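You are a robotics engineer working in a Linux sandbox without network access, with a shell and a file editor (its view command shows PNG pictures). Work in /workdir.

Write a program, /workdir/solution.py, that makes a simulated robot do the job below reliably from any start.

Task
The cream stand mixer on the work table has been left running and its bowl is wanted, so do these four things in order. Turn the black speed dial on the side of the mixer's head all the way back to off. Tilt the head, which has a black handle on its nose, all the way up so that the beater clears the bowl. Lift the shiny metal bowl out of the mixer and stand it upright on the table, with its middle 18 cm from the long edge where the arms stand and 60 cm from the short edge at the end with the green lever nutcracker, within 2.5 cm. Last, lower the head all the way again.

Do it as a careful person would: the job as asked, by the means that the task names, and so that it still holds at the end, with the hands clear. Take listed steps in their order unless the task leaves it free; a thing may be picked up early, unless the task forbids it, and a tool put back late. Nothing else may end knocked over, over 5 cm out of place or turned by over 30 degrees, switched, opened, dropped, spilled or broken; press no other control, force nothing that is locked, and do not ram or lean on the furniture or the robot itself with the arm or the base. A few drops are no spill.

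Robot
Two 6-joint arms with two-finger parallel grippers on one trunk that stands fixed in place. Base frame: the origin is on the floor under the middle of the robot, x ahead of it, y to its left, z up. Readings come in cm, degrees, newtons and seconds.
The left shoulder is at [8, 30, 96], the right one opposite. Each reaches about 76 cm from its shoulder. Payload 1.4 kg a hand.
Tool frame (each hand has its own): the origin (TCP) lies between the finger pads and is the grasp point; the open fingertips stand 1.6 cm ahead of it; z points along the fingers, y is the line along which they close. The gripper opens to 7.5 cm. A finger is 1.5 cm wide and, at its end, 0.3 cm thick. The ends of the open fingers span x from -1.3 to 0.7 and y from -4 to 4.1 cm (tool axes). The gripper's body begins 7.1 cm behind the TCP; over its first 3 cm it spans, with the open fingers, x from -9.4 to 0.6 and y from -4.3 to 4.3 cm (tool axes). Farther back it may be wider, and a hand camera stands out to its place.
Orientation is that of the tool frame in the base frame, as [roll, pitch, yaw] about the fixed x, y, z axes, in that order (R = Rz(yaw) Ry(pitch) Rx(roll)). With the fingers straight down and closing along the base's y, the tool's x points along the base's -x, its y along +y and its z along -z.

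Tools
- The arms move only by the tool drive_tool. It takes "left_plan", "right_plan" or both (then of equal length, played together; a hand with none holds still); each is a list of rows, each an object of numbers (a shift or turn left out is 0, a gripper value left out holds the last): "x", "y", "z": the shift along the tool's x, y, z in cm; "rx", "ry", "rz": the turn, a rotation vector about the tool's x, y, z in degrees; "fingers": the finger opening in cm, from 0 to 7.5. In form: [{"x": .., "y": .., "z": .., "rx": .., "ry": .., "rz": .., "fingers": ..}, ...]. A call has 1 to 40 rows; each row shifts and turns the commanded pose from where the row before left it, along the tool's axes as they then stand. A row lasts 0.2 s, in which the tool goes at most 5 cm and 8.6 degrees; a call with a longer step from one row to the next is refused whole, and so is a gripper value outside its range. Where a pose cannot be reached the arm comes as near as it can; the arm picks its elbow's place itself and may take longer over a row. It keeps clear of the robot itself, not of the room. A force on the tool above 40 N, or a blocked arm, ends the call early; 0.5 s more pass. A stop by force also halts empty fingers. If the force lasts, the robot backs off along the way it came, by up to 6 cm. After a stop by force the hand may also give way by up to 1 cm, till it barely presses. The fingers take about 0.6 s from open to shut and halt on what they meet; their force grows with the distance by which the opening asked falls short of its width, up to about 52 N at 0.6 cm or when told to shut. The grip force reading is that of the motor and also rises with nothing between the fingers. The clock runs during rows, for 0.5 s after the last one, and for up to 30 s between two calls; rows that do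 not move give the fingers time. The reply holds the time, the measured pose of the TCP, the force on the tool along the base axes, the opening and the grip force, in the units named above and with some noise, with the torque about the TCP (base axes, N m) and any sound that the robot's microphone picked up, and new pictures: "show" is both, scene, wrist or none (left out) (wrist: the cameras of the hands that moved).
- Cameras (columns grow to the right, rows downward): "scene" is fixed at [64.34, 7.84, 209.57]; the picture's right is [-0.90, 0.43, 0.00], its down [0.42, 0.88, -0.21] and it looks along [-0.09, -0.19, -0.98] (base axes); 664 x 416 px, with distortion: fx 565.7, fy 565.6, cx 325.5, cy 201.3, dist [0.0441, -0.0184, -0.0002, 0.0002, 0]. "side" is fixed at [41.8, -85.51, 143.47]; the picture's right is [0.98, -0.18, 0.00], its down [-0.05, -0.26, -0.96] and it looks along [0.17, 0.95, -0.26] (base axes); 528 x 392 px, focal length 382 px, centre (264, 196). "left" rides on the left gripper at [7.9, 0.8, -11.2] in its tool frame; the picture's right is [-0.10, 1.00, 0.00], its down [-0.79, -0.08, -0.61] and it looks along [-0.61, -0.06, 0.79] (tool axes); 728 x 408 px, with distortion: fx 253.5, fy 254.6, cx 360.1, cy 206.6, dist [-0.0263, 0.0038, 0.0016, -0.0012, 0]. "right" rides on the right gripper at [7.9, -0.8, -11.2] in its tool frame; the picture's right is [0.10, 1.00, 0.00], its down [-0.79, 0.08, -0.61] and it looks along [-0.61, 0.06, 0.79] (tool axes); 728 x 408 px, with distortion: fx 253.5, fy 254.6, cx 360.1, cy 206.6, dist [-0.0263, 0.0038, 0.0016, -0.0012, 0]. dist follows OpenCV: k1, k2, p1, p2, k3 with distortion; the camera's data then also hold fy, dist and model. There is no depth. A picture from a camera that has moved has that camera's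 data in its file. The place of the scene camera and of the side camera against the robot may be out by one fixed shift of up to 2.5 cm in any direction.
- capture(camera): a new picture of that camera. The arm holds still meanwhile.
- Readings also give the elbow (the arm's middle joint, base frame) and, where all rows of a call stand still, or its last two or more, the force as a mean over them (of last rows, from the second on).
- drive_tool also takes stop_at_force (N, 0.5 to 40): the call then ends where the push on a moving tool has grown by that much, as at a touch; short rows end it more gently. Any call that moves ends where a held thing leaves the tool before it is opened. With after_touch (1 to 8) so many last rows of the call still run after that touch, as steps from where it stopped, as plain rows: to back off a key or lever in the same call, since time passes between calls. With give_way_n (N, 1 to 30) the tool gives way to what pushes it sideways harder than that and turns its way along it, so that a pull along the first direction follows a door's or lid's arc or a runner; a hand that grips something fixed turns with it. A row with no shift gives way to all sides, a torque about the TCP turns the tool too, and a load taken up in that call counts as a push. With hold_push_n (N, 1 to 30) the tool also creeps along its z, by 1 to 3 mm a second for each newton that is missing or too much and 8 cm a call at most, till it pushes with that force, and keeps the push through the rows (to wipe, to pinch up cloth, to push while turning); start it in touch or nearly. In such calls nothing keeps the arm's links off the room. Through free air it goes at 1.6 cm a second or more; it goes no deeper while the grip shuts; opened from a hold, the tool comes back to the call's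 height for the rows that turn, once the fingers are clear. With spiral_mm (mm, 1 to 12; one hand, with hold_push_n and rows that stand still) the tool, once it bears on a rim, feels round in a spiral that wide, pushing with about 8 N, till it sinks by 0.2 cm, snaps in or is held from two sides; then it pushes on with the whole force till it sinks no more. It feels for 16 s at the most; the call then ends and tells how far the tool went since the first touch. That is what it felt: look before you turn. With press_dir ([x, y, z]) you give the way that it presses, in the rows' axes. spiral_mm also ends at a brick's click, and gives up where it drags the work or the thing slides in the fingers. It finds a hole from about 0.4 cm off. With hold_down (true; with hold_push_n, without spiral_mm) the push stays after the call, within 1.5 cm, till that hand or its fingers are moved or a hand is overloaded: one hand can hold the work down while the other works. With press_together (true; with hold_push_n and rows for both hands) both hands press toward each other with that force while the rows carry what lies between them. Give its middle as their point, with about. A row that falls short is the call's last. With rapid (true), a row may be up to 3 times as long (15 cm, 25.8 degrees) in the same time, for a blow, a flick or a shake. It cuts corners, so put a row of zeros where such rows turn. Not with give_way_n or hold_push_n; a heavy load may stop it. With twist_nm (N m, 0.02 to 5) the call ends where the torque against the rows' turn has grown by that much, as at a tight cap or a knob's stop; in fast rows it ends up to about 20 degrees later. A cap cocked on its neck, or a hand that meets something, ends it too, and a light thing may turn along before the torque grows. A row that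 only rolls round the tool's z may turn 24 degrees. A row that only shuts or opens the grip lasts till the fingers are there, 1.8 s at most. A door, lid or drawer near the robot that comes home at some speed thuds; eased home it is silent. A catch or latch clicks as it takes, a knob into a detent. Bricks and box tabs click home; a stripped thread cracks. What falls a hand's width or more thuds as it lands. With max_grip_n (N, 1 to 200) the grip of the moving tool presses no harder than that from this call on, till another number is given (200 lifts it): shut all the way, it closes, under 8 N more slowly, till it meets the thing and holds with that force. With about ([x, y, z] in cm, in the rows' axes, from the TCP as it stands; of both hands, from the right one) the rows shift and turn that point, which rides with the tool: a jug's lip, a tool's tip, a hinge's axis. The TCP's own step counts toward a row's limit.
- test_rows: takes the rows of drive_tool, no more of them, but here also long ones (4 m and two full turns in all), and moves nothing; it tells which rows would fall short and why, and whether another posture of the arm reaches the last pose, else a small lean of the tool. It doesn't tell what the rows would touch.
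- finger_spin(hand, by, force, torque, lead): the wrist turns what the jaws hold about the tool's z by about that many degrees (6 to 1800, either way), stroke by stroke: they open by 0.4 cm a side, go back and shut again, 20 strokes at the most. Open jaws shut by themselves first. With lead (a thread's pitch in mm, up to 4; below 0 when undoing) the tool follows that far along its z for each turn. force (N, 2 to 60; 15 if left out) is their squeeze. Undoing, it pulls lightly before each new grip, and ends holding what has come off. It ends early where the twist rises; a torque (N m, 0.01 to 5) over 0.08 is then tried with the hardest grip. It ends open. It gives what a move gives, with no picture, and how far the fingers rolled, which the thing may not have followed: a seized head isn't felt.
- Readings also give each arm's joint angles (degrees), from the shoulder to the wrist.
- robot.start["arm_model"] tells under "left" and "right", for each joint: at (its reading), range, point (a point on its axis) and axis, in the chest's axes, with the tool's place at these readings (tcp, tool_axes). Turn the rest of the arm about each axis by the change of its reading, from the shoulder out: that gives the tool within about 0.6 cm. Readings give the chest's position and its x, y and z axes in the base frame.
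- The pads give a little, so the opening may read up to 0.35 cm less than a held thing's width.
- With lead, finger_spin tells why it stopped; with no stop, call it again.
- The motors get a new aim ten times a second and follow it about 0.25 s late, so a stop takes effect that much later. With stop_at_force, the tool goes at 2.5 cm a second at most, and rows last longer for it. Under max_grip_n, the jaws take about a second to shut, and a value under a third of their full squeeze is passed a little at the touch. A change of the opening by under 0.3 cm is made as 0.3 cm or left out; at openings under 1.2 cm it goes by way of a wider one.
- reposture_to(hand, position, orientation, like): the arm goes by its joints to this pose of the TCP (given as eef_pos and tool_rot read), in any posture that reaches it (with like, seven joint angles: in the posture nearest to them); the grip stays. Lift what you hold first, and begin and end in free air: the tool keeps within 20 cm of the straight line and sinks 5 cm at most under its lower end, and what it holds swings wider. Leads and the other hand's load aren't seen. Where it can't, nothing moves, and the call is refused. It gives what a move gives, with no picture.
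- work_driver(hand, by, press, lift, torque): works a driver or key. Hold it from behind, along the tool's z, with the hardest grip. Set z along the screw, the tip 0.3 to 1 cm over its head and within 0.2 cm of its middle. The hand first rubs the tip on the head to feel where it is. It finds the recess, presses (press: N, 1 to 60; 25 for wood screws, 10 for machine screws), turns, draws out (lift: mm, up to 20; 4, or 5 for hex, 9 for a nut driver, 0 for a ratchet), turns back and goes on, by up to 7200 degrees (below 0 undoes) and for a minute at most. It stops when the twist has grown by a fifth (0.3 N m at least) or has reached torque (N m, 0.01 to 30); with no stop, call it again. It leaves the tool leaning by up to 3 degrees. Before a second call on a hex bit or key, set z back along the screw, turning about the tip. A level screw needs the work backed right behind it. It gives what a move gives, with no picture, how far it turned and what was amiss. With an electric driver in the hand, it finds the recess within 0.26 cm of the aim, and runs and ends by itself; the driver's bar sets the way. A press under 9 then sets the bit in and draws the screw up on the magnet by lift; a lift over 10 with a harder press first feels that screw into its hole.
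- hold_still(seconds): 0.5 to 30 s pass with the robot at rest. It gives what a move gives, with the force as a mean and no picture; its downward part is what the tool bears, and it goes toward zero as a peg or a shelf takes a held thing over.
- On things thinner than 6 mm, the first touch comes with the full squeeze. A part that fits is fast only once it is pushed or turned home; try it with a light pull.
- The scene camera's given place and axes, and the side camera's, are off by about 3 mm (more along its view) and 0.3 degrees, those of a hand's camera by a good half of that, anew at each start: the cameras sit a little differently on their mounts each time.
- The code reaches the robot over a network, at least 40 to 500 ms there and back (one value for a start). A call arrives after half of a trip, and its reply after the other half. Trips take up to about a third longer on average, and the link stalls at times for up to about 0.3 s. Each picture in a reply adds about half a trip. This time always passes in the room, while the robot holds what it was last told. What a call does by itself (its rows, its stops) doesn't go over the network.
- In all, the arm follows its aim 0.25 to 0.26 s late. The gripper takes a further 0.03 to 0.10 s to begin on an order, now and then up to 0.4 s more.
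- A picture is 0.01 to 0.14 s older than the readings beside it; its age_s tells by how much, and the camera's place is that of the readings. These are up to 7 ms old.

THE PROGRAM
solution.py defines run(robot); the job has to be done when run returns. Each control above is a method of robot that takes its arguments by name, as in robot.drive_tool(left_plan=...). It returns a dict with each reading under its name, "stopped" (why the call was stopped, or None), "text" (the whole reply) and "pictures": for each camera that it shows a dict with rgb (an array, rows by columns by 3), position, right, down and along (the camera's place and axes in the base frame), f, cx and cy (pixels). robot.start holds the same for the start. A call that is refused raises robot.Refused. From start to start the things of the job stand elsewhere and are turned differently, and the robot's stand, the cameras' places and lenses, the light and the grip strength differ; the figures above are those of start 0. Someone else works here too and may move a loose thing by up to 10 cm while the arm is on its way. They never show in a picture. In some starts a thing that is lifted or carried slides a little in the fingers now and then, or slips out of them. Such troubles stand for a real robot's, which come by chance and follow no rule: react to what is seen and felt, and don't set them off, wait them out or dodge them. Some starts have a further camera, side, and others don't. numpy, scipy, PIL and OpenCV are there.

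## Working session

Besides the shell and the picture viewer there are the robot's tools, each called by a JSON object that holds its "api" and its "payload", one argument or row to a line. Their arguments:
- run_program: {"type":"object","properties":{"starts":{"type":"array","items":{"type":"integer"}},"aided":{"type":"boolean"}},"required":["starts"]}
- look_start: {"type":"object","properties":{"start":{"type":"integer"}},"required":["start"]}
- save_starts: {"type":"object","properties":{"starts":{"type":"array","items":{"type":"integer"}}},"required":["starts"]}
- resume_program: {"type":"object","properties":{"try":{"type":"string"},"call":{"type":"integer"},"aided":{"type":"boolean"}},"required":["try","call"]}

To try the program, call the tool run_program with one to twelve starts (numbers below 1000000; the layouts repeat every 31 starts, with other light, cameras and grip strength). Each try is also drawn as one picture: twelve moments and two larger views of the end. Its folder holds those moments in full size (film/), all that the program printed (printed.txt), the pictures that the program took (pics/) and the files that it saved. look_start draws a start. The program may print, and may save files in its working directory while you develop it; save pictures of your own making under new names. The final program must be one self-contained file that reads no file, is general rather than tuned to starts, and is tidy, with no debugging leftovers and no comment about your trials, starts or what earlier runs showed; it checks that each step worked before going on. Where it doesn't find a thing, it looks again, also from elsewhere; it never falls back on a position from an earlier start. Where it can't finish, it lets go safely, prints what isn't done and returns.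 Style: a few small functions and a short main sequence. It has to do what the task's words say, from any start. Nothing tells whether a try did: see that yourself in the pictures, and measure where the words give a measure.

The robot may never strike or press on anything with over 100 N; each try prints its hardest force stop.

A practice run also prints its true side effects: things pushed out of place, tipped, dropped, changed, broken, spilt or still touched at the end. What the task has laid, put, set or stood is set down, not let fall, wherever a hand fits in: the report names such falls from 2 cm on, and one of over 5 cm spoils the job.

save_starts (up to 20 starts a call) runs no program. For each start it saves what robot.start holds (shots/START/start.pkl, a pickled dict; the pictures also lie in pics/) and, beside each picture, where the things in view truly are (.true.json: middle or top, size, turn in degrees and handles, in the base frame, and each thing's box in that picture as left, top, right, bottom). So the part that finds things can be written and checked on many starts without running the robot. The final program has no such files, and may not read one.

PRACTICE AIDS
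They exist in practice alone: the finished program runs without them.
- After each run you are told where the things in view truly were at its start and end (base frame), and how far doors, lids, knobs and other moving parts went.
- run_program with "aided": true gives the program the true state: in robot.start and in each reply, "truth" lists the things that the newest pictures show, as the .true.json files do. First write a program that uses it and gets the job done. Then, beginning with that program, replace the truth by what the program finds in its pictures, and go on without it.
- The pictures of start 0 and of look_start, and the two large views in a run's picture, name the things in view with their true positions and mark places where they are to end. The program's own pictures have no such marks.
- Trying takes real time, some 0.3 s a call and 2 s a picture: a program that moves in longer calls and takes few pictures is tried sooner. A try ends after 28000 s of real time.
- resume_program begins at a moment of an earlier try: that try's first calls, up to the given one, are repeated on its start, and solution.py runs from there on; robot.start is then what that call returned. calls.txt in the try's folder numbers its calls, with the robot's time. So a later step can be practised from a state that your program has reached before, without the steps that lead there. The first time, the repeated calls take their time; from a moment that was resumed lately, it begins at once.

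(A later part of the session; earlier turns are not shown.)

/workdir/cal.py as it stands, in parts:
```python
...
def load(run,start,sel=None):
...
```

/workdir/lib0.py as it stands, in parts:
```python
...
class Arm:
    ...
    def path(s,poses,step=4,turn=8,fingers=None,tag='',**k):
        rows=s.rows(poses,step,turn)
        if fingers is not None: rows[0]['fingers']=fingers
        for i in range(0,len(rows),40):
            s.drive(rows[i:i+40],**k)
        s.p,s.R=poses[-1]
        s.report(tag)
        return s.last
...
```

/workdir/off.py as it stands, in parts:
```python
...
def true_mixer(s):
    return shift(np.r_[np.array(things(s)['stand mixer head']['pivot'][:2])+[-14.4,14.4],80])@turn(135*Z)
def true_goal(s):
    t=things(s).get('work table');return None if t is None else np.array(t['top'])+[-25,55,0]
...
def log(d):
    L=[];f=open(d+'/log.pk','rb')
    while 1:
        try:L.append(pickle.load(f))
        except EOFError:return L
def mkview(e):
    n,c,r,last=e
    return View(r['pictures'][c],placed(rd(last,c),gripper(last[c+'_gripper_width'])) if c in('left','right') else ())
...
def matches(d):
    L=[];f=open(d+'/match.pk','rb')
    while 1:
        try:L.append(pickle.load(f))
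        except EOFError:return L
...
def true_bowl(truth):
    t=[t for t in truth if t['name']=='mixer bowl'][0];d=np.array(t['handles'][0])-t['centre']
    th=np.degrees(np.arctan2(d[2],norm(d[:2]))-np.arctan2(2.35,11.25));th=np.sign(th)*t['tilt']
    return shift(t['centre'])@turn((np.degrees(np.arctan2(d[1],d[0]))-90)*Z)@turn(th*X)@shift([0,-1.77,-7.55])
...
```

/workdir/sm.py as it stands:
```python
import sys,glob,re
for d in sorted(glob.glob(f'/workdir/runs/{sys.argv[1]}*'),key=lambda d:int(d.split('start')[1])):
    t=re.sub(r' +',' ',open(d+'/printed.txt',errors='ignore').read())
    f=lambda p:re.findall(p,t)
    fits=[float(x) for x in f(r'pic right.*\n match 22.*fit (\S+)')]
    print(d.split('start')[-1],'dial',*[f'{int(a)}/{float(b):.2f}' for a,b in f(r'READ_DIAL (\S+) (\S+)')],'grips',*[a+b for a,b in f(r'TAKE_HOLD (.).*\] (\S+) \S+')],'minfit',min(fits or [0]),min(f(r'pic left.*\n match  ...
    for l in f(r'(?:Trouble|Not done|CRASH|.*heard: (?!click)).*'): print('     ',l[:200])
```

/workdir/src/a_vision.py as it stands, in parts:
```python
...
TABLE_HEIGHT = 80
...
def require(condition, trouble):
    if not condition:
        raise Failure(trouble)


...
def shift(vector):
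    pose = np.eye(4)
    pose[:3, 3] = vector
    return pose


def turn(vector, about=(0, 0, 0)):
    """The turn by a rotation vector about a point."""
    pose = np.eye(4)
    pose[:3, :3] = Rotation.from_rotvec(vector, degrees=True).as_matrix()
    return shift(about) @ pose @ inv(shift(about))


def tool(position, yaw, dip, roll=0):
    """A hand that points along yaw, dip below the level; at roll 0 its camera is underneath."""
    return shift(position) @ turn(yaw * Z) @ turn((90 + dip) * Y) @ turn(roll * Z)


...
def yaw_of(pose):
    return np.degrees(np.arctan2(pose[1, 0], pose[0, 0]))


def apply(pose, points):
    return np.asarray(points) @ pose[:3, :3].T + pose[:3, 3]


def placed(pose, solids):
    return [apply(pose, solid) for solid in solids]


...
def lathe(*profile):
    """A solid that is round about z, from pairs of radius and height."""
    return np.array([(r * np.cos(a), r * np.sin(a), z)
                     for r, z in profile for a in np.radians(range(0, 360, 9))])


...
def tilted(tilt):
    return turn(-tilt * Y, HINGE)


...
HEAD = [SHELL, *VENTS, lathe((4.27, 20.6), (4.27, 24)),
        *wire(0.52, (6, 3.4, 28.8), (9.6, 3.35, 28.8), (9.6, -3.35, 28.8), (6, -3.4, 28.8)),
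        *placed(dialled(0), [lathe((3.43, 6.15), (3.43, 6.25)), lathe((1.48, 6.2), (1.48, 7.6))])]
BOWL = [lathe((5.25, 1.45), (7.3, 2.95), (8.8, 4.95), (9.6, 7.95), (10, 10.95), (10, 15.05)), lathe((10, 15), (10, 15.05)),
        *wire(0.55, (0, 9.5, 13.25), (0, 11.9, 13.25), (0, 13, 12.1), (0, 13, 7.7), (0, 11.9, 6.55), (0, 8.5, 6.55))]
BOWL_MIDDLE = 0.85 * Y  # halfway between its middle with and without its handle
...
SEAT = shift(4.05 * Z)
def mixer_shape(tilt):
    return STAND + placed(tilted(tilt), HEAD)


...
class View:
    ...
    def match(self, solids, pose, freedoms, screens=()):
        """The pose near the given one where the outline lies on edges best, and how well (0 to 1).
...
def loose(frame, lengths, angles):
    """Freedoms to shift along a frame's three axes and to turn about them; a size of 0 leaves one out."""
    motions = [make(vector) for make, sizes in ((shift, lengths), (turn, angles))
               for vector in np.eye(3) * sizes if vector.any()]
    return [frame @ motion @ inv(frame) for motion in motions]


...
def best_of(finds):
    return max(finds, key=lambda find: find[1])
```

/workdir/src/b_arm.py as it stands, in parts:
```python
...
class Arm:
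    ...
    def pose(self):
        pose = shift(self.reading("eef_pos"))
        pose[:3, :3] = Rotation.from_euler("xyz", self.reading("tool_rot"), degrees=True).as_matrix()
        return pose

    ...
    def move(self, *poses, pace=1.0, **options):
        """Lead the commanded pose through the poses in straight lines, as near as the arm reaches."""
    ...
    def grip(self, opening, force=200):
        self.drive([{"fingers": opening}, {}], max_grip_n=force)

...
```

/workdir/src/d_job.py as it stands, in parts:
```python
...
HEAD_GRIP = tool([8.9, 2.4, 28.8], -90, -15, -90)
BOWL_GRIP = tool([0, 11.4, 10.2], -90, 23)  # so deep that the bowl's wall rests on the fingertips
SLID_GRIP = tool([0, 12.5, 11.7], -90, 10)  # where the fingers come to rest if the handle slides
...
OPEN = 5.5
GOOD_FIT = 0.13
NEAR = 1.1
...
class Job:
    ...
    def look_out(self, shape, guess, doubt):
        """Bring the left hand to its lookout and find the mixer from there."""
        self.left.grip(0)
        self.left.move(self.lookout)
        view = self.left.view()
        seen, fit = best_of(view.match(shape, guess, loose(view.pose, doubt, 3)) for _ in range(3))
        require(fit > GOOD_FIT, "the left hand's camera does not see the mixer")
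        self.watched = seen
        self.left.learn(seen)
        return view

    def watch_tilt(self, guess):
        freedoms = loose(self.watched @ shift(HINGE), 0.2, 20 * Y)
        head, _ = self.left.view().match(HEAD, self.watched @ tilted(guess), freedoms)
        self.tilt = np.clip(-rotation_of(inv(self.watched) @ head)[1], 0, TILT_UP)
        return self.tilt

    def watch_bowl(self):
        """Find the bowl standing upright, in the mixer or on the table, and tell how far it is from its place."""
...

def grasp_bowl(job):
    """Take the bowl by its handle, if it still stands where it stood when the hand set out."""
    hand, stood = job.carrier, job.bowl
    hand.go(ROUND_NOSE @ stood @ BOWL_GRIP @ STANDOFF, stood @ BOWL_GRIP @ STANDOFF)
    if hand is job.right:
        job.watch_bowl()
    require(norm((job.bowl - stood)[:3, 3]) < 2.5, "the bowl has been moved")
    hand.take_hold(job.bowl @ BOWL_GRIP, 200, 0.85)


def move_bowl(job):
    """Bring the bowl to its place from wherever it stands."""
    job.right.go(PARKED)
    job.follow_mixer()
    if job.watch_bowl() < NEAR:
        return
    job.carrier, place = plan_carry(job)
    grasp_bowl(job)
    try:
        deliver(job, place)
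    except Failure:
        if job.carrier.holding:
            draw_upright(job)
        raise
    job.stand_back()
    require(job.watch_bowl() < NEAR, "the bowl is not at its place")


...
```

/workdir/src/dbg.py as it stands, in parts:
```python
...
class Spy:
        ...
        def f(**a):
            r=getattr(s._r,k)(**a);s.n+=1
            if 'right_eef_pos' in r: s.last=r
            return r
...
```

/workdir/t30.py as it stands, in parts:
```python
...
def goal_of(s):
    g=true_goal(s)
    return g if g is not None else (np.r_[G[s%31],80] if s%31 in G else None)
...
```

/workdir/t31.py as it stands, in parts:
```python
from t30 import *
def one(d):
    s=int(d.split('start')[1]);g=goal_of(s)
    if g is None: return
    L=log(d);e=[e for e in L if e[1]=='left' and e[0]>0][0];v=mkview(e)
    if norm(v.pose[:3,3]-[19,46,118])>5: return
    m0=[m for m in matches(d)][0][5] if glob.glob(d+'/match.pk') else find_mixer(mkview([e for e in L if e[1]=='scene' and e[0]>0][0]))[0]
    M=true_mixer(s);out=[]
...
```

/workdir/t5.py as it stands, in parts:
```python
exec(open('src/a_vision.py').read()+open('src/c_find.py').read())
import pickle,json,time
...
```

View /workdir/tmp/m.png

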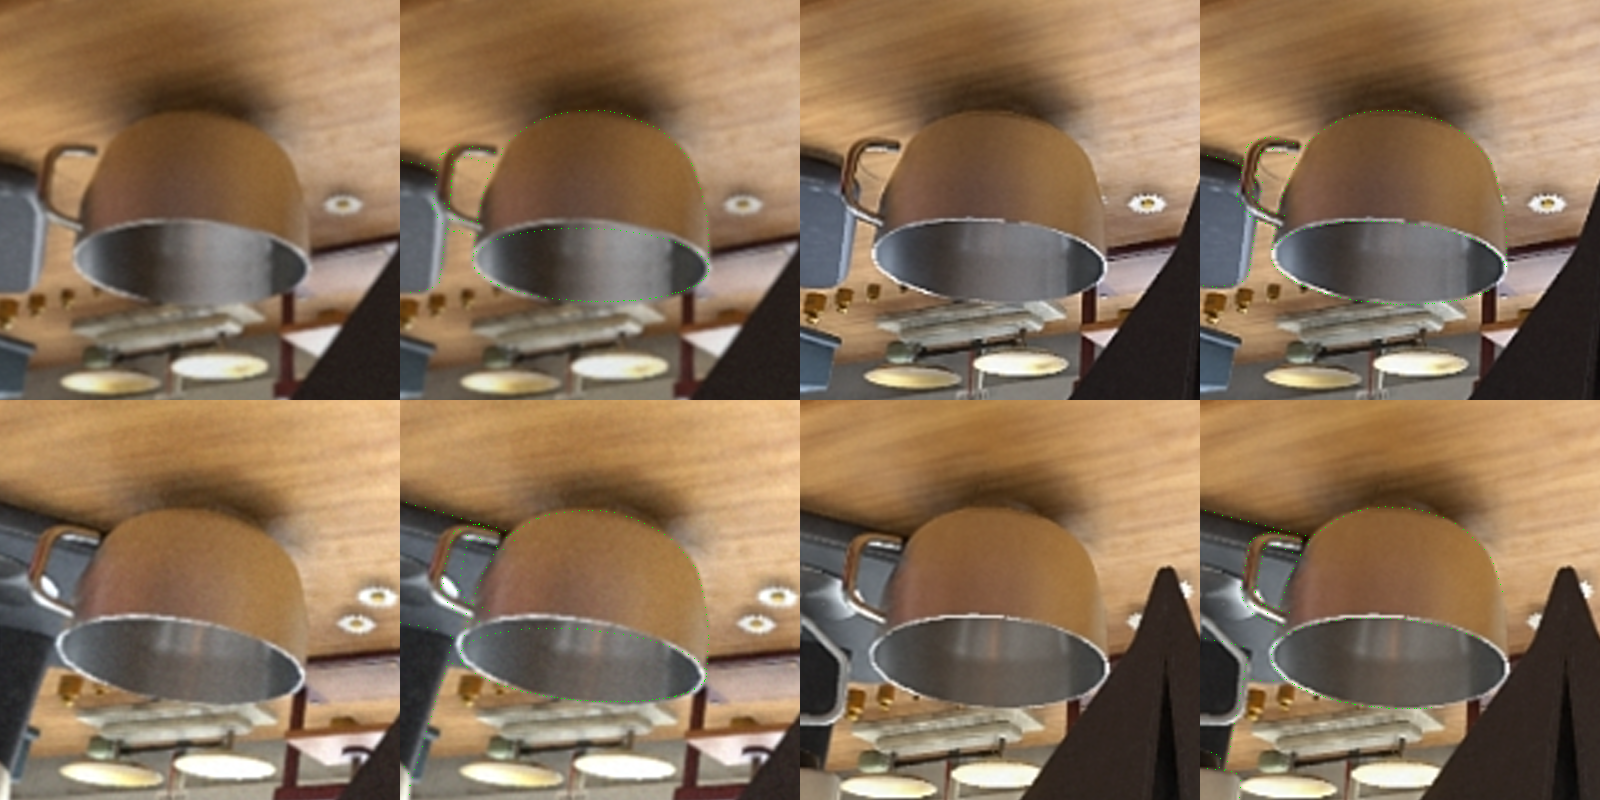

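```bash
cd /workdir && cat > t33.py <<'E'
from off import *
from multiprocessing import Pool
import os
ring=lambda r,z:lathe((r,z-.05),(r,z))
def body(top): return lathe((5.25, 1.45), (7.3, 2.95), (8.8, 4.95), (9.6, 7.95), (10, 10.95), (10, top))
V={'old':BOWL,
 'a':[body(14.8),ring(10.05,14.8),ring(9.6,15.15),*BOWL[2:]],
 'b':[body(14.85),ring(10,14.85),ring(9.7,15.2),*BOWL[2:]],
 'c':[body(14.8),lathe((10.05,14.7),(10.05,15.3)),ring(9.75,15.35),*BOWL[2:]],
 'd':[body(15.05),ring(10.25,15.05),ring(9.55,15.1),*BOWL[2:]],
 'e':[body(15.05),ring(10.3,15.05),*BOWL[2:]],
}
def prep(d):
    s=int(d.split('start')[1]);L=log(d);e=[e for e in L if e[1]=='left' and e[0]>0];v=mkview(e[0])
    if norm(v.pose[:3,3]-[19,46,118])>5: return
    M=true_mixer(s)
    W,_=best_of(v.match(mixer_shape(0)+placed(SEAT,BOWL),M,loose(shift(v.pose[:3,3]),(1.5,1.5,0.15),3)) for _ in range(2))
    try: B=inv(M)@true_bowl(e[-1][2]['truth'])
    except Exception: return
    if abs(B[2,3])>.3: return
    return d[-11:],W,B,e[-1]
def one(p):
    d,W,B,e=p;v=mkview(e);o=[]
    for k,S in V.items():
        g=W@B@shift([.7,-.5,0]);b,f=v.match(S,g,loose(g,1.5*(X+Y),12*Z),placed(W,mixer_shape(0)))
        g=shift([3,22,0])@W@B;_,f0=v.match(S,g,loose(g,1.5*(X+Y),12*Z),placed(W,mixer_shape(0)))
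        g=shift([-6,5,0])@W@B;b1,f1=v.match(S,g,loose(g,1*(X+Y),12*Z),placed(W,mixer_shape(0)))
        o.append([*(turn(135*Z)@(inv(W)@b-B))[:2,3],yaw_of(inv(W@B)@b),f,f0,f1*(norm((b1-b)[:3,3])>2)])
    return o
if __name__=='__main__':
    if not os.path.exists('tmp/bw.pk'): pickle.dump([r for r in Pool(2).map(prep,sorted(glob.glob('runs/01[456]_*')+glob.glob('runs/026_*'))) if r],open('tmp/bw.pk','wb'))
    P=pickle.load(open('tmp/bw.pk','rb'));R=np.array(Pool(2).map(one,P));print(len(P))
    for i,k in enumerate(V): print(k,R[:,i].mean(0),R[:,i,:3].std(0),'max',abs(R[:,i,:3]).max(0),'fit',R[:,i,3].min().round(3),R[:,i,4:].max(0))
E
export OMP_NUM_THREADS=1 OPENBLAS_NUM_THREADS=1; time python3 t33.py
```

```text
Still running in the background as job /tmp/bash_jobs.1000/2701b9ce60f0 (pid 7204).
```

```bash
cat /tmp/bash_jobs.1000/2701b9ce60f0/std*; nproc; uptime
```

```text
real	10m34.439s
user	16m50.446s
sys	1m25.358s
35
old [ 0.16  0.09 -0.12  0.22  0.05  0.04] [0.24 0.27 2.28] max [0.59 0.64 6.75] fit 0.171 [0.08 0.09]
a [ 0.18  0.07 -0.24  0.25  0.05  0.02] [0.14 0.12 1.82] max [0.58 0.42 6.57] fit 0.16 [0.07 0.06]
b [ 0.14  0.1  -0.14  0.24  0.05  0.02] [0.15 0.14 1.92] max [0.54 0.45 6.91] fit 0.167 [0.07 0.07]
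c [ 0.11  0.06 -1.33  0.2   0.04  0.02] [0.14 0.13 2.33] max [0.53 0.37 7.07] fit 0.15 [0.06 0.08]
d [ 0.09  0.13 -0.09  0.23  0.04  0.02] [0.15 0.12 1.87] max [0.44 0.34 6.32] fit 0.169 [0.06 0.06]
e [ 0.13  0.1  -0.65  0.22  0.05  0.04] [0.18 0.15 2.21] max [0.47 0.44 6.79] fit 0.163 [0.07 0.09]
2
 11:05:39 up  5:19,  0 users,  load average: 1.23, 2.43, 2.26
```

```bash
cd /workdir && cp -r src tmp/src_v3 && python3 - <<'E'
import re
p='src/a_vision.py';s=open(p).read()
s=s.replace("""BOWL = [lathe((5.25, 1.45), (7.3, 2.95), (8.8, 4.95), (9.6, 7.95), (10, 10.95), (10, 15.05)), lathe((10, 15), (10, 15.05)),
""","""BOWL = [lathe((5.25, 1.45), (7.3, 2.95), (8.8, 4.95), (9.6, 7.95), (10, 10.95), (10, 14.85)),
        lathe((10.05, 14.8), (10.05, 14.85)), lathe((9.65, 15.1), (9.65, 15.15)),
""")
open(p,'w').write(s)
p='src/d_job.py';s=open(p).read()
s=s.replace("GOOD_FIT = 0.13","GOOD_FIT = 0.12")
s=s.replace('''        """Bring the left hand to its lookout and find the mixer from there."""
        self.left.grip(0)
        self.left.move(self.lookout)
        view = self.left.view()
        seen, fit = best_of(view.match(shape, guess, loose(view.pose, doubt, 3)) for _ in range(3))
''','''        """Bring the left hand to its lookout and find the mixer from there, trusting the camera's height."""
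        self.left.grip(0)
        self.left.move(self.lookout)
        view = self.left.view()
        freedoms = loose(shift(view.pose[:3, 3]), (doubt, doubt, 0.15), 3)
        seen, fit = best_of(view.match(shape, shift((TABLE_HEIGHT - guess[2, 3]) * Z) @ guess, freedoms) for _ in range(3))
''')
s=s.replace('''        head, _ = self.left.view().match(HEAD, self.watched @ tilted(guess), freedoms)
''','''        head, fit = self.left.view().match(HEAD, self.watched @ tilted(guess), freedoms)
        require(fit > GOOD_FIT / 2, "the head is not in sight")
''')
open(p,'w').write(s)
E
cat > t34.py <<'E'
from off import *
from multiprocessing import Pool
def one(d):
    lg={e[0]:e for e in log(d)};o=[]
    ms=[m for m in matches(d) if len(m[1])==22 and lg[m[0]][1]=='right' and lg[m[0]][3]['right_eef_pos'][2]<100][:3]
    for n,sol,pose,a,k,F,sc in ms[::2]:
        F2,s2=mkview(lg[n]).match(sol[:15]+placed(SEAT,BOWL),pose,*a,**k)
        g=SEAT@BOWL_GRIP;o+=[*(inv(F@g)@F2@g)[:3,3],sc,s2]
    return np.array(o)
if __name__=='__main__':
    print(np.array(Pool(2).map(one,sorted(glob.glob('runs/026_*')))))
E
export OMP_NUM_THREADS=1 OPENBLAS_NUM_THREADS=1; time python3 t34.py
```

```text
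Traceback (most recent call last):
  File "/workdir/t34.py", line 11, in <module>
    print(np.array(Pool(2).map(one,sorted(glob.glob('runs/026_*')))))
          ~~~~~~~~^^^^^^^^^^^^^^^^^^^^^^^^^^^^^^^^^^^^^^^^^^^^^^^^^^
ValueError: setting an array element with a sequence. The requested array has an inhomogeneous shape after 1 dimensions. The detected shape was (12,) + inhomogeneous part.

real	0m19.695s
user	0m34.164s
sys	0m2.528s
```

```bash
cd /workdir && sed -i "s/print(np.array(Pool(2).map(one,sorted(glob.glob('runs\/026_\*')))))/print(*Pool(2).map(one,sorted(glob.glob('runs\/026_*'))),sep='\\\\n')/" t34.py && export OMP_NUM_THREADS=1 OPENBLAS_NUM_THREADS=1; python3 t34.py; python3 -c "
from off import *
print(len(mixer_shape(0)),len(BOWL))"
```

```text
[ 0.08  0.01 -0.03  0.23  0.24 -0.02 -0.01 -0.15  0.27  0.25]
[-0.08  0.   -0.11  0.28  0.26 -0.06 -0.01 -0.12  0.27  0.25]
[-0.06 -0.05 -0.02  0.25  0.26 -0.02 -0.01 -0.13  0.24  0.22]
[-0.07 -0.04 -0.13  0.26  0.24]
[-0.22 -0.07  0.2   0.22  0.23 -0.21 -0.08 -0.08  0.18  0.24]
[-0.08 -0.14 -0.01  0.26  0.27 -0.01  0.   -0.13  0.27  0.25]
[-0.03  0.   -0.01  0.28  0.27 -0.02 -0.02 -0.12  0.29  0.28]
[-0.11 -0.01 -0.05  0.28  0.27 -0.02 -0.   -0.14  0.28  0.26]
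[-0.09 -0.04 -0.13  0.28  0.28 -0.02 -0.02 -0.15  0.28  0.26]
[-0.1  -0.01 -0.06  0.29  0.27 -0.01 -0.03 -0.12  0.26  0.25]
[-0.06 -0.06 -0.11  0.25  0.24 -0.01 -0.02 -0.17  0.25  0.24]
[ 0.04 -0.01  0.05  0.28  0.29 -0.01 -0.01 -0.14  0.28  0.25]
15 8
```

```bash
cd /workdir && python3 - <<'E'
p='src/d_job.py';s=open(p).read()
s=s.replace("tool([0, 11.4, 10.2], -90, 23)","tool([0, 11.3, 10.15], -90, 23)")
s=s.replace('''def grasp_bowl(job):''','''def find_bowl(job):
    """Tell how far the bowl is from its place; if it is not seen, look from elsewhere."""
    try:
        return job.watch_bowl()
    except Failure:
        job.lookout = next(job.lookouts)
        job.look_out(mixer_shape(job.tilt), job.watched, 0.7)
        return job.watch_bowl()


def grasp_bowl(job):''')
s=s.replace('''    if job.watch_bowl() < NEAR:
        return
    job.carrier''','''    if find_bowl(job) < NEAR:
        return
    job.carrier''')
s=s.replace('''    require(job.watch_bowl() < NEAR, "the bowl''','''    require(find_bowl(job) < NEAR, "the bowl''')
open(p,'w').write(s)
p='sm.py';s=open(p).read()
s=s.replace("match 22","match 23").replace(",min(f(r'pic left.*\\n match 7.*fit (\\S+)')[1:] or [0])",",min(f(r'match 8.*fit (\\S+)\\nWATCH') or [0])")
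s=s.replace("*f(r'END (.*)'))","*f(r'END (.*) ERR'),err(d,t))")
s=s.replace("for d in sorted","""from t30 import *
def err(d,t):
    s=int(d.split('start')[1]);m=re.findall(r'END .*bowl \\[ ?(\\S+) (\\S+).*yaw (\\S+)',t);g=goal_of(s)
    if not m or g is None: return '?'
    x,y,a=map(float,m[0]);B=true_mixer(s)@shift([x,y,0])@turn(a*Z)
    return f'ERR {norm(apply(B,1.77*Y)-g):.1f} {norm(B[:3,3]-g):.1f} {(apply(B,.88*Y)-g)[:2].round(1)}'
for d in sorted""")
open(p,'w').write(s)
E
python3 sm.py 026 | sed 's/dial.*|//'; ./mk.sh src/dbg.py; python3 -c "
from t30 import *
print([(s,goal_of(s)) for s in range(31) if true_goal(s) is None])"
```

```text
25  head -0.0; bowl [ 14.5 -16.3 -0. ] yaw -15.0 tilt 0 ERR 1.6 0.4 [-0.4 -0.7]
28  head -0.0; bowl [ 14.8 -17.5 -0. ] yaw -14.0 tilt 0 ERR 1.7 1.2 [ 0.3 -1.1]
29  head -0.0; bowl [ 14.7 -15.9 -0. ] yaw -14.0 tilt 0 ERR 2.0 0.3 [-0.8 -0.7]
30  head -0.0; bowl [ 13.9 -16.6 -0. ] yaw -15.0 tilt 0 ERR 1.3 1.1 [ 0.2 -0.8]
31  head -0.0; bowl [ 15.3 -17.2 -0.1] yaw -17.0 tilt 0 ERR 1.2 0.5 [-0.3 -0.1]
32  head -0.0; bowl [ 15.8 -18.5 -0.1] yaw -17.0 tilt 0 ERR 1.0 1.0 [ 0.2 -0.5]
34  head -0.0; bowl [ 23.3 -25.5 -0. ] yaw -15.0 tilt 0 ERR 0.9 1.0 [-0.1  0.4]
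35  head -0.0; bowl [ 22.9 -25.5 -0. ] yaw -14.0 tilt 0 ERR 0.9 1.0 [ 0.2 -0.2]
37  head -0.0; bowl [ 22.7 -24.9 -0. ] yaw -13.0 tilt 0 ERR 1.0 0.7 [-0.1 -0.1]
38  head -0.0; bowl [ 15.2 -17.3 -0. ] yaw -13.0 tilt 0 ERR 1.3 0.6 [-0.2 -0.5]
      Trouble: the bowl slid in the fingers
      Trouble: the bowl slid in the fingers
40  head -0.0; bowl [ 15.3 -17.2 -0. ] yaw -16.0 tilt 0 ERR 2.6 1.6 [-0.3 -1.9]
41  head -0.0; bowl [ 22.5 -24.3 -0. ] yaw -15.0 tilt 0 ERR 1.4 0.4 [-0.4 -0.3]
[(1, array([65, 20, 80])), (3, array([65, 20, 80])), (4, array([65, 20, 80])), (10, array([65, 15, 80])), (13, None), (22, array([65, 25, 80])), (27, None), (30, array([65, 20, 80]))]
```

{"api": "run_program", "payload": {
  "starts": [42,43,44,45,46,47,48,49,52,58,67,70],
  "aided": true
}}

```text
start 42: the program ran to its end; ended at 395 s after 201 calls; force stops 0; side effects: none; picture: runs/027_start42/film.png
truly, at the start (base frame, cm): stand mixer speed dial middle [69.9, -20.5, 108.8], turned to 60.0 degrees (shut 0.0, open 120.0); stand mixer head middle [69.8, -10.0, 108.6], turned to -0.0 degrees (shut 0.0, open 50.0); mixer bowl middle [62.8, -5.6, 91.6], turned -135.0 degrees; stand mixer beater middle [64.1, -4.4, 93.1], turned to 2952.6 degrees (shut 0.0, open 180.0); stand mixer middle [69.0, -9.3, 91.2], turned -135.0 degrees; daisy head middle [80.5, 30.2, 80.7], turned -50.0 degrees; daisy head middle [82.0, 17.2, 80.7], turned 30.0 degrees
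truly, at the end (base frame, cm): stand mixer speed dial middle [68.7, -17.5, 108.8], turned to 0.0 degrees (shut 0.0, open 120.0); stand mixer head middle [70.8, -7.3, 108.6], turned to 0.0 degrees (shut 0.0, open 50.0); mixer bowl middle [63.8, 19.6, 87.5], turned -150.0 degrees; work table top [90.0, -35.0, 80.0], turned -90.0 degrees; stand mixer beater middle [66.4, -0.5, 93.1], turned to 21030.3 degrees (shut 0.0, open 180.0); stand mixer middle [70.2, -6.4, 91.2], turned -147.0 degrees
truly, parts that move: stand mixer speed dial turns from 0 (shut) to 120 (open) degrees: 60 at the start, -0 to 60 on the way, 0 at the end; stand mixer head turns from 0 (shut) to 50 (open) degrees: -0 at the start, -0 to 50 on the way, 0 at the end; stand mixer beater turns from 0 (shut) to 180 (open) degrees: 2952.6 at the start, 2952.6 to 21032.4 on the way, 21030.3 at the end; typewriter Z key slides from 0 (shut) to 12 (open) mm: -0 at the start, -0 to -0 on the way, -0 at the end; typewriter A key slides from 0 (shut) to 12 (open) mm: -0 at the start, -0 to -0 on the way, -0 at the end; typewriter X key slides from 0 (shut) to 12 (open) mm: -0 at the start, -0 to -0 on the way, -0 at the end; typewriter Q key slides from 0 (shut) to 12 (open) mm: -0 at the start, -0 to -0 on the way, -0 at the end; typewriter 1 key slides from 0 (shut) to 12 (open) mm: -0 at the start, -0 to -0 on the way, -0 at the end

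start 43: the program ran to its end; ended at 217 s after 129 calls; force stops 0; side effects: none; picture: runs/027_start43/film.png
truly, at the start (base frame, cm): stand mixer speed dial middle [69.9, -35.1, 108.8], turned to 60.0 degrees (shut 0.0, open 120.0); stand mixer head middle [69.8, -24.6, 108.6], turned to -0.0 degrees (shut 0.0, open 50.0); mixer bowl middle [62.8, -20.2, 91.6], turned -135.0 degrees; work table top [90.0, -35.0, 80.0], turned -90.0 degrees; stand mixer beater middle [64.1, -19.0, 93.1], turned to 2952.6 degrees (shut 0.0, open 180.0); stand mixer middle [69.0, -23.9, 91.2], turned -135.0 degrees; daisy head middle [80.5, 15.6, 80.7], turned -50.0 degrees
truly, at the end (base frame, cm): stand mixer speed dial middle [69.9, -35.1, 108.8], turned to 0.0 degrees (shut 0.0, open 120.0); stand mixer head middle [69.8, -24.6, 108.6], turned to -0.0 degrees (shut 0.0, open 50.0); mixer bowl middle [64.1, 20.0, 87.5], turned -150.0 degrees; work table top [90.0, -35.0, 80.0], turned -90.0 degrees; stand mixer beater middle [64.1, -19.0, 93.1], turned to 19441.2 degrees (shut 0.0, open 180.0); stand mixer middle [69.0, -23.9, 91.2], turned -135.0 degrees
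truly, parts that move: stand mixer speed dial turns from 0 (shut) to 120 (open) degrees: 60 at the start, -0 to 60.3 on the way, 0 at the end; stand mixer head turns from 0 (shut) to 50 (open) degrees: -0 at the start, -0 to 50 on the way, -0 at the end; stand mixer beater turns from 0 (shut) to 180 (open) degrees: 2952.6 at the start, 2952.6 to 19441.2 on the way, 19441.2 at the end; typewriter Z key slides from 0 (shut) to 12 (open) mm: -0 at the start, -0 to -0 on the way, -0 at the end; typewriter X key slides from 0 (shut) to 12 (open) mm: -0 at the start, -0 to -0 on the way, -0 at the end; typewriter A key slides from 0 (shut) to 12 (open) mm: -0 at the start, -0 to -0 on the way, -0 at the end; typewriter C key slides from 0 (shut) to 12 (open) mm: -0 at the start, -0 to -0 on the way, -0 at the end; typewriter S key slides from 0 (shut) to 12 (open) mm: -0 at the start, -0 to -0 on the way, -0 at the end

start 44: the program ran to its end; ended at 287 s after 161 calls; force stops 0; side effects: none; picture: runs/027_start44/film.png
truly, at the start (base frame, cm): stand mixer speed dial middle [69.9, -31.1, 108.8], turned to 60.0 degrees (shut 0.0, open 120.0); stand mixer head middle [69.8, -20.6, 108.6], turned to -0.0 degrees (shut 0.0, open 50.0); mixer bowl middle [62.8, -16.2, 91.6], turned -135.0 degrees; work table top [90.0, -35.0, 80.0], turned -90.0 degrees; stand mixer beater middle [64.1, -15.0, 93.1], turned to 2952.6 degrees (shut 0.0, open 180.0); stand mixer middle [69.0, -19.9, 91.2], turned -135.0 degrees; daisy head middle [80.5, 19.6, 80.7], turned -50.0 degrees
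truly, at the end (base frame, cm): stand mixer speed dial middle [69.9, -31.1, 108.8], turned to 0.0 degrees (shut 0.0, open 120.0); stand mixer head middle [69.8, -20.6, 108.6], turned to -0.0 degrees (shut 0.0, open 50.0); mixer bowl middle [63.2, 19.6, 87.5], turned -147.0 degrees; work table top [90.0, -35.0, 80.0], turned -90.0 degrees; stand mixer beater middle [64.1, -14.9, 93.1], turned to 18584.4 degrees (shut 0.0, open 180.0); stand mixer middle [69.0, -19.9, 91.2], turned -135.0 degrees
truly, parts that move: stand mixer speed dial turns from 0 (shut) to 120 (open) degrees: 60 at the start, -0 to 60 on the way, 0 at the end; stand mixer head turns from 0 (shut) to 50 (open) degrees: -0 at the start, -0 to 50 on the way, -0 at the end; stand mixer beater turns from 0 (shut) to 180 (open) degrees: 2952.6 at the start, 2952.6 to 18584.4 on the way, 18584.4 at the end; typewriter Z key slides from 0 (shut) to 12 (open) mm: -0 at the start, -0 to -0 on the way, -0 at the end; typewriter X key slides from 0 (shut) to 12 (open) mm: -0 at the start, -0 to -0 on the way, -0 at the end; typewriter A key slides from 0 (shut) to 12 (open) mm: -0 at the start, -0 to -0 on the way, -0 at the end; typewriter S key slides from 0 (shut) to 12 (open) mm: -0 at the start, -0 to -0 on the way, -0 at the end; typewriter C key slides from 0 (shut) to 12 (open) mm: -0 at the start, -0 to -0 on the way, -0 at the end

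start 45: the program ran to its end; ended at 244 s after 123 calls; force stops 0; side effects: none; picture: runs/027_start45/film.png
truly, at the start (base frame, cm): stand mixer speed dial middle [69.9, -22.5, 108.8], turned to 60.0 degrees (shut 0.0, open 120.0); stand mixer head middle [69.8, -12.0, 108.6], turned to -0.0 degrees (shut 0.0, open 50.0); mixer bowl middle [62.8, -7.6, 91.6], turned -135.0 degrees; stand mixer beater middle [64.1, -6.4, 93.1], turned to 2952.6 degrees (shut 0.0, open 180.0); stand mixer middle [69.0, -11.3, 91.2], turned -135.0 degrees; daisy head middle [80.5, 28.2, 80.7], turned -50.0 degrees
truly, at the end (base frame, cm): stand mixer speed dial middle [69.9, -22.5, 108.8], turned to 0.0 degrees (shut 0.0, open 120.0); stand mixer head middle [69.8, -12.0, 108.6], turned to -0.0 degrees (shut 0.0, open 50.0); mixer bowl middle [64.1, 19.3, 87.5], turned -147.0 degrees; stand mixer beater middle [64.1, -6.3, 93.1], turned to 21097.2 degrees (shut 0.0, open 180.0); stand mixer middle [69.0, -11.3, 91.2], turned -135.0 degrees
truly, parts that move: stand mixer speed dial turns from 0 (shut) to 120 (open) degrees: 60 at the start, -0 to 60.2 on the way, 0 at the end; stand mixer head turns from 0 (shut) to 50 (open) degrees: -0 at the start, -0 to 50 on the way, -0 at the end; stand mixer beater turns from 0 (shut) to 180 (open) degrees: 2952.6 at the start, 2952.6 to 21097.2 on the way, 21097.2 at the end; typewriter Z key slides from 0 (shut) to 12 (open) mm: -0 at the start, -0 to -0 on the way, -0 at the end; typewriter A key slides from 0 (shut) to 12 (open) mm: -0 at the start, -0 to -0 on the way, -0 at the end; typewriter Q key slides from 0 (shut) to 12 (open) mm: -0 at the start, -0 to -0 on the way, -0 at the end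; typewriter X key slides from 0 (shut) to 12 (open) mm: -0 at the start, -0 to -0 on the way, -0 at the end; typewriter S key slides from 0 (shut) to 12 (open) mm: -0 at the start, -0 to -0 on the way, -0 at the end

start 46: the program ran to its end; ended at 277 s after 128 calls; force stops 0; side effects: none; picture: runs/027_start46/film.png
truly, at the start (base frame, cm): stand mixer speed dial middle [69.9, -23.0, 108.8], turned to 60.0 degrees (shut 0.0, open 120.0); stand mixer head middle [69.8, -12.5, 108.6], turned to -0.0 degrees (shut 0.0, open 50.0); mixer bowl middle [62.8, -8.1, 91.6], turned -135.0 degrees; work table top [90.0, -35.0, 80.0], turned -90.0 degrees; stand mixer beater middle [64.1, -6.9, 93.1], turned to 2967.0 degrees (shut 0.0, open 180.0); stand mixer middle [69.0, -11.8, 91.2], turned -135.0 degrees; daisy head middle [80.5, 27.7, 80.7], turned -50.0 degrees
truly, at the end (base frame, cm): stand mixer speed dial middle [69.9, -23.0, 108.8], turned to 0.0 degrees (shut 0.0, open 120.0); stand mixer head middle [69.8, -12.5, 108.6], turned to -0.0 degrees (shut 0.0, open 50.0); mixer bowl middle [63.8, 19.3, 87.5], turned -152.0 degrees; work table top [90.0, -35.0, 80.0], turned -90.0 degrees; stand mixer beater middle [64.1, -6.9, 93.1], turned to 22076.4 degrees (shut 0.0, open 180.0); stand mixer middle [69.0, -11.8, 91.2], turned -135.0 degrees
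truly, parts that move: stand mixer speed dial turns from 0 (shut) to 120 (open) degrees: 60 at the start, -0 to 60.1 on the way, 0 at the end; stand mixer head turns from 0 (shut) to 50 (open) degrees: -0 at the start, -0 to 50 on the way, -0 at the end; stand mixer beater turns from 0 (shut) to 180 (open) degrees: 2967 at the start, 2967 to 22076.4 on the way, 22076.4 at the end; typewriter Z key slides from 0 (shut) to 12 (open) mm: -0 at the start, -0 to -0 on the way, -0 at the end; typewriter A key slides from 0 (shut) to 12 (open) mm: -0 at the start, -0 to -0 on the way, -0 at the end; typewriter X key slides from 0 (shut) to 12 (open) mm: -0 at the start, -0 to -0 on the way, -0 at the end; typewriter Q key slides from 0 (shut) to 12 (open) mm: -0 at the start, -0 to -0 on the way, -0 at the end; typewriter S key slides from 0 (shut) to 12 (open) mm: -0 at the start, -0 to -0 on the way, -0 at the end

start 47: the program ran to its end; ended at 240 s after 126 calls; force stops 0; side effects: none; picture: runs/027_start47/film.png
truly, at the start (base frame, cm): stand mixer speed dial middle [69.9, -19.2, 108.8], turned to 60.0 degrees (shut 0.0, open 120.0); stand mixer head middle [69.8, -8.7, 108.6], turned to -0.0 degrees (shut 0.0, open 50.0); mixer bowl middle [62.8, -4.3, 91.6], turned -135.0 degrees; work table top [90.0, -35.0, 80.0], turned -90.0 degrees; stand mixer beater middle [64.1, -3.1, 93.1], turned to 2949.0 degrees (shut 0.0, open 180.0); stand mixer middle [69.0, -8.0, 91.2], turned -135.0 degrees; daisy head middle [80.5, 31.5, 80.7], turned -50.0 degrees; daisy head middle [82.0, 18.5, 80.7], turned 30.0 degrees
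truly, at the end (base frame, cm): stand mixer speed dial middle [69.9, -19.2, 108.8], turned to 0.0 degrees (shut 0.0, open 120.0); stand mixer head middle [69.8, -8.7, 108.6], turned to -0.0 degrees (shut 0.0, open 50.0); mixer bowl middle [64.0, 19.0, 87.5], turned -150.0 degrees; work table top [90.0, -35.0, 80.0], turned -90.0 degrees; stand mixer beater middle [64.1, -3.0, 93.1], turned to 19945.2 degrees (shut 0.0, open 180.0); stand mixer middle [69.0, -8.0, 91.2], turned -135.0 degrees
truly, parts that move: stand mixer speed dial turns from 0 (shut) to 120 (open) degrees: 60 at the start, -0 to 60 on the way, 0 at the end; stand mixer head turns from 0 (shut) to 50 (open) degrees: -0 at the start, -0 to 50 on the way, -0 at the end; stand mixer beater turns from 0 (shut) to 180 (open) degrees: 2949 at the start, 2949 to 19945.2 on the way, 19945.2 at the end; typewriter Z key slides from 0 (shut) to 12 (open) mm: -0 at the start, -0 to -0 on the way, -0 at the end; typewriter A key slides from 0 (shut) to 12 (open) mm: -0 at the start, -0 to -0 on the way, -0 at the end; typewriter Q key slides from 0 (shut) to 12 (open) mm: -0 at the start, -0 to -0 on the way, -0 at the end; typewriter X key slides from 0 (shut) to 12 (open) mm: -0 at the start, -0 to -0 on the way, -0 at the end

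start 48: the program ran to its end; ended at 285 s after 136 calls; force stops 0; side effects: none; picture: runs/027_start48/film.png
truly, at the start (base frame, cm): stand mixer speed dial middle [69.9, -24.8, 108.8], turned to 60.0 degrees (shut 0.0, open 120.0); stand mixer head middle [69.8, -14.3, 108.6], turned to -0.0 degrees (shut 0.0, open 50.0); mixer bowl middle [62.8, -9.9, 91.6], turned -135.0 degrees; work table top [90.0, -30.0, 80.0], turned -90.0 degrees; stand mixer beater middle [64.1, -8.7, 93.1], turned to 2967.0 degrees (shut 0.0, open 180.0); stand mixer middle [69.0, -13.6, 91.2], turned -135.0 degrees; daisy head middle [80.5, 25.9, 80.7], turned -50.0 degrees
truly, at the end (base frame, cm): stand mixer speed dial middle [69.9, -24.7, 108.8], turned to 0.0 degrees (shut 0.0, open 120.0); stand mixer head middle [69.8, -14.3, 108.6], turned to -0.0 degrees (shut 0.0, open 50.0); mixer bowl middle [63.2, 23.8, 87.5], turned -134.0 degrees; work table top [90.0, -30.0, 80.0], turned -90.0 degrees; stand mixer beater middle [64.1, -8.6, 93.1], turned to 21694.8 degrees (shut 0.0, open 180.0); stand mixer middle [69.0, -13.6, 91.2], turned -135.0 degrees
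truly, parts that move: stand mixer speed dial turns from 0 (shut) to 120 (open) degrees: 60 at the start, -0 to 60.1 on the way, 0 at the end; stand mixer head turns from 0 (shut) to 50 (open) degrees: -0 at the start, -0 to 50 on the way, -0 at the end; stand mixer beater turns from 0 (shut) to 180 (open) degrees: 2967 at the start, 2967 to 21694.8 on the way, 21694.8 at the end; typewriter Z key slides from 0 (shut) to 12 (open) mm: -0 at the start, -0 to -0 on the way, -0 at the end; typewriter X key slides from 0 (shut) to 12 (open) mm: -0 at the start, -0 to -0 on the way, -0 at the end; typewriter A key slides from 0 (shut) to 12 (open) mm: -0 at the start, -0 to -0 on the way, -0 at the end; typewriter S key slides from 0 (shut) to 12 (open) mm: -0 at the start, -0 to -0 on the way, -0 at the end; typewriter C key slides from 0 (shut) to 12 (open) mm: -0 at the start, -0 to -0 on the way, -0 at the end

start 49: the program ran to its end; ended at 236 s after 129 calls; force stops 0; side effects: none; picture: runs/027_start49/film.png
truly, at the start (base frame, cm): stand mixer speed dial middle [73.4, -31.2, 108.8], turned to 60.0 degrees (shut 0.0, open 120.0); stand mixer head middle [73.3, -20.7, 108.6], turned to -0.0 degrees (shut 0.0, open 50.0); mixer bowl middle [66.3, -16.3, 91.6], turned -135.0 degrees; stand mixer beater middle [67.6, -15.1, 93.1], turned to 2952.6 degrees (shut 0.0, open 180.0); stand mixer middle [72.5, -20.0, 91.2], turned -135.0 degrees
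truly, at the end (base frame, cm): stand mixer speed dial middle [73.4, -31.2, 108.8], turned to 0.0 degrees (shut 0.0, open 120.0); stand mixer head middle [73.3, -20.7, 108.6], turned to -0.0 degrees (shut 0.0, open 50.0); mixer bowl middle [63.9, 14.7, 87.5], turned -150.0 degrees; stand mixer beater middle [67.5, -15.1, 93.1], turned to 18728.4 degrees (shut 0.0, open 180.0); stand mixer middle [72.5, -20.0, 91.2], turned -135.0 degrees
truly, parts that move: stand mixer speed dial turns from 0 (shut) to 120 (open) degrees: 60 at the start, -0 to 60 on the way, 0 at the end; stand mixer head turns from 0 (shut) to 50 (open) degrees: -0 at the start, -0 to 50 on the way, -0 at the end; stand mixer beater turns from 0 (shut) to 180 (open) degrees: 2952.6 at the start, 2952.6 to 18728.4 on the way, 18728.4 at the end; typewriter Z key slides from 0 (shut) to 12 (open) mm: -0 at the start, -0 to -0 on the way, -0 at the end; typewriter A key slides from 0 (shut) to 12 (open) mm: -0 at the start, -0 to -0 on the way, -0 at the end; typewriter X key slides from 0 (shut) to 12 (open) mm: -0 at the start, -0 to -0 on the way, -0 at the end; typewriter Q key slides from 0 (shut) to 12 (open) mm: -0 at the start, -0 to -0 on the way, -0 at the end; typewriter S key slides from 0 (shut) to 12 (open) mm: -0 at the start, -0 to -0 on the way, -0 at the end

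start 52: the program ran to its end; ended at 229 s after 127 calls; force stops 0; side effects: none; picture: runs/027_start52/film.png
truly, at the start (base frame, cm): stand mixer speed dial middle [69.9, -37.9, 108.8], turned to 60.0 degrees (shut 0.0, open 120.0); stand mixer head middle [69.8, -27.4, 108.6], turned to -0.0 degrees (shut 0.0, open 50.0); mixer bowl middle [62.8, -23.0, 91.6], turned -135.0 degrees; work table top [90.0, -40.0, 80.0], turned -90.0 degrees; stand mixer beater middle [64.1, -21.8, 93.1], turned to 2952.6 degrees (shut 0.0, open 180.0); stand mixer middle [69.0, -26.7, 91.2], turned -135.0 degrees; daisy head middle [80.5, 12.8, 80.7], turned -50.0 degrees
truly, at the end (base frame, cm): stand mixer speed dial middle [69.9, -37.9, 108.8], turned to 0.0 degrees (shut 0.0, open 120.0); stand mixer head middle [69.8, -27.4, 108.6], turned to -0.0 degrees (shut 0.0, open 50.0); mixer bowl middle [63.7, 14.4, 87.5], turned -151.0 degrees; work table top [90.0, -40.0, 80.0], turned -90.0 degrees; stand mixer beater middle [64.1, -21.7, 93.1], turned to 20319.6 degrees (shut 0.0, open 180.0); stand mixer middle [69.0, -26.7, 91.2], turned -135.0 degrees
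truly, parts that move: stand mixer speed dial turns from 0 (shut) to 120 (open) degrees: 60 at the start, -0 to 60.4 on the way, 0 at the end; stand mixer head turns from 0 (shut) to 50 (open) degrees: -0 at the start, -0 to 50 on the way, -0 at the end; stand mixer beater turns from 0 (shut) to 180 (open) degrees: 2952.6 at the start, 2952.6 to 20319.6 on the way, 20319.6 at the end; typewriter Z key slides from 0 (shut) to 12 (open) mm: -0 at the start, -0 to -0 on the way, -0 at the end; typewriter X key slides from 0 (shut) to 12 (open) mm: -0 at the start, -0 to -0 on the way, -0 at the end; typewriter A key slides from 0 (shut) to 12 (open) mm: -0 at the start, -0 to -0 on the way, -0 at the end; typewriter S key slides from 0 (shut) to 12 (open) mm: -0 at the start, -0 to -0 on the way, -0 at the end; typewriter C key slides from 0 (shut) to 12 (open) mm: -0 at the start, -0 to -0 on the way, -0 at the end

start 58: the program ran to its end; ended at 225 s after 131 calls; force stops 0; side effects: none; picture: runs/027_start58/film.png
truly, at the start (base frame, cm): stand mixer speed dial middle [69.9, -32.6, 108.8], turned to 60.0 degrees (shut 0.0, open 120.0); stand mixer head middle [69.8, -22.1, 108.6], turned to -0.0 degrees (shut 0.0, open 50.0); mixer bowl middle [62.8, -17.7, 91.6], turned -135.0 degrees; stand mixer beater middle [64.1, -16.5, 93.1], turned to 2967.0 degrees (shut 0.0, open 180.0); stand mixer middle [69.0, -21.4, 91.2], turned -135.0 degrees; daisy head middle [80.5, 18.1, 80.7], turned -50.0 degrees
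truly, at the end (base frame, cm): stand mixer speed dial middle [69.9, -32.6, 108.8], turned to 0.0 degrees (shut 0.0, open 120.0); stand mixer head middle [69.8, -22.1, 108.6], turned to -0.0 degrees (shut 0.0, open 50.0); mixer bowl middle [64.4, 19.1, 87.5], turned -150.0 degrees; stand mixer beater middle [64.1, -16.4, 93.1], turned to 19642.8 degrees (shut 0.0, open 180.0); stand mixer middle [69.0, -21.4, 91.2], turned -135.0 degrees
truly, parts that move: stand mixer speed dial turns from 0 (shut) to 120 (open) degrees: 60 at the start, -0 to 60.2 on the way, 0 at the end; stand mixer head turns from 0 (shut) to 50 (open) degrees: -0 at the start, -0 to 50 on the way, -0 at the end; stand mixer beater turns from 0 (shut) to 180 (open) degrees: 2967 at the start, 2967 to 19642.8 on the way, 19642.8 at the end; typewriter Z key slides from 0 (shut) to 12 (open) mm: -0 at the start, -0 to -0 on the way, -0 at the end; typewriter X key slides from 0 (shut) to 12 (open) mm: -0 at the start, -0 to -0 on the way, -0 at the end; typewriter A key slides from 0 (shut) to 12 (open) mm: -0 at the start, -0 to -0 on the way, -0 at the end; typewriter C key slides from 0 (shut) to 12 (open) mm: -0 at the start, -0 to -0 on the way, -0 at the end; typewriter S key slides from 0 (shut) to 12 (open) mm: -0 at the start, -0 to -0 on the way, -0 at the end

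start 67: the program ran to its end; ended at 233 s after 132 calls; force stops 0; side effects: none; picture: runs/027_start67/film.png
truly, at the start (base frame, cm): stand mixer speed dial middle [69.9, -8.5, 108.8], turned to 60.0 degrees (shut 0.0, open 120.0); stand mixer head middle [69.8, 2.0, 108.6], turned to -0.0 degrees (shut 0.0, open 50.0); mixer bowl middle [62.8, 6.4, 91.6], turned -135.0 degrees; work table top [90.0, -25.0, 80.0], turned -90.0 degrees; daisy head middle [82.0, 29.2, 80.7], turned 30.0 degrees; daisy head middle [80.5, 42.2, 80.7], turned -50.0 degrees; stand mixer middle [69.0, 2.7, 91.2], turned -135.0 degrees
truly, at the end (base frame, cm): stand mixer speed dial middle [69.9, -8.5, 108.8], turned to 0.0 degrees (shut 0.0, open 120.0); stand mixer head middle [69.8, 2.0, 108.6], turned to -0.0 degrees (shut 0.0, open 50.0); mixer bowl middle [64.8, 29.9, 87.5], turned -135.0 degrees; work table top [90.0, -25.0, 80.0], turned -90.0 degrees; stand mixer beater middle [64.1, 7.7, 93.1], turned to 19326.0 degrees (shut 0.0, open 180.0); stand mixer middle [69.0, 2.7, 91.2], turned -135.0 degrees
truly, parts that move: stand mixer speed dial turns from 0 (shut) to 120 (open) degrees: 60 at the start, -0 to 60 on the way, 0 at the end; stand mixer head turns from 0 (shut) to 50 (open) degrees: -0 at the start, -0 to 50 on the way, -0 at the end; stand mixer beater turns from 0 (shut) to 180 (open) degrees: 11250.6 at the start, 11250.6 to 19326 on the way, 19326 at the end; typewriter Z key slides from 0 (shut) to 12 (open) mm: -0 at the start, -0 to -0 on the way, -0 at the end; typewriter A key slides from 0 (shut) to 12 (open) mm: -0 at the start, -0 to -0 on the way, -0 at the end; typewriter Q key slides from 0 (shut) to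 12 (open) mm: -0 at the start, -0 to -0 on the way, -0 at the end; flower press crank turns from 0 (shut) to 1800 (open) degrees: 0 at the start, 0 to 0 on the way, 0 at the end

start 70: the program ran to its end; ended at 242 s after 133 calls; force stops 0; side effects: none; picture: runs/027_start70/film.png
truly, at the start (base frame, cm): stand mixer speed dial middle [74.9, -34.6, 108.8], turned to 60.0 degrees (shut 0.0, open 120.0); stand mixer head middle [74.8, -24.1, 108.6], turned to -0.0 degrees (shut 0.0, open 50.0); mixer bowl middle [67.8, -19.7, 91.6], turned -135.0 degrees; work table top [95.0, -35.0, 80.0], turned -90.0 degrees; stand mixer beater middle [69.1, -18.5, 93.1], turned to 2952.6 degrees (shut 0.0, open 180.0); stand mixer middle [74.0, -23.4, 91.2], turned -135.0 degrees
truly, at the end (base frame, cm): stand mixer speed dial middle [74.9, -34.6, 108.8], turned to 0.0 degrees (shut 0.0, open 120.0); stand mixer head middle [74.8, -24.1, 108.6], turned to -0.0 degrees (shut 0.0, open 50.0); mixer bowl middle [68.6, 19.2, 87.5], turned -149.0 degrees; work table top [95.0, -35.0, 80.0], turned -90.0 degrees; stand mixer beater middle [69.1, -18.5, 93.1], turned to 20643.6 degrees (shut 0.0, open 180.0); stand mixer middle [74.0, -23.4, 91.2], turned -135.0 degrees
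truly, parts that move: stand mixer speed dial turns from 0 (shut) to 120 (open) degrees: 60 at the start, -0 to 60 on the way, 0 at the end; stand mixer head turns from 0 (shut) to 50 (open) degrees: -0 at the start, -0 to 50 on the way, -0 at the end; stand mixer beater turns from 0 (shut) to 180 (open) degrees: 2952.6 at the start, 2952.6 to 20643.6 on the way, 20643.6 at the end; typewriter Z key slides from 0 (shut) to 12 (open) mm: -0 at the start, -0 to -0 on the way, -0 at the end; typewriter X key slides from 0 (shut) to 12 (open) mm: -0 at the start, -0 to -0 on the way, -0 at the end; typewriter A key slides from 0 (shut) to 12 (open) mm: -0 at the start, -0 to -0 on the way, -0 at the end; typewriter C key slides from 0 (shut) to 12 (open) mm: -0 at the start, -0 to -0 on the way, -0 at the end; typewriter S key slides from 0 (shut) to 12 (open) mm: -0 at the start, -0 to -0 on the way, -0 at the end
```

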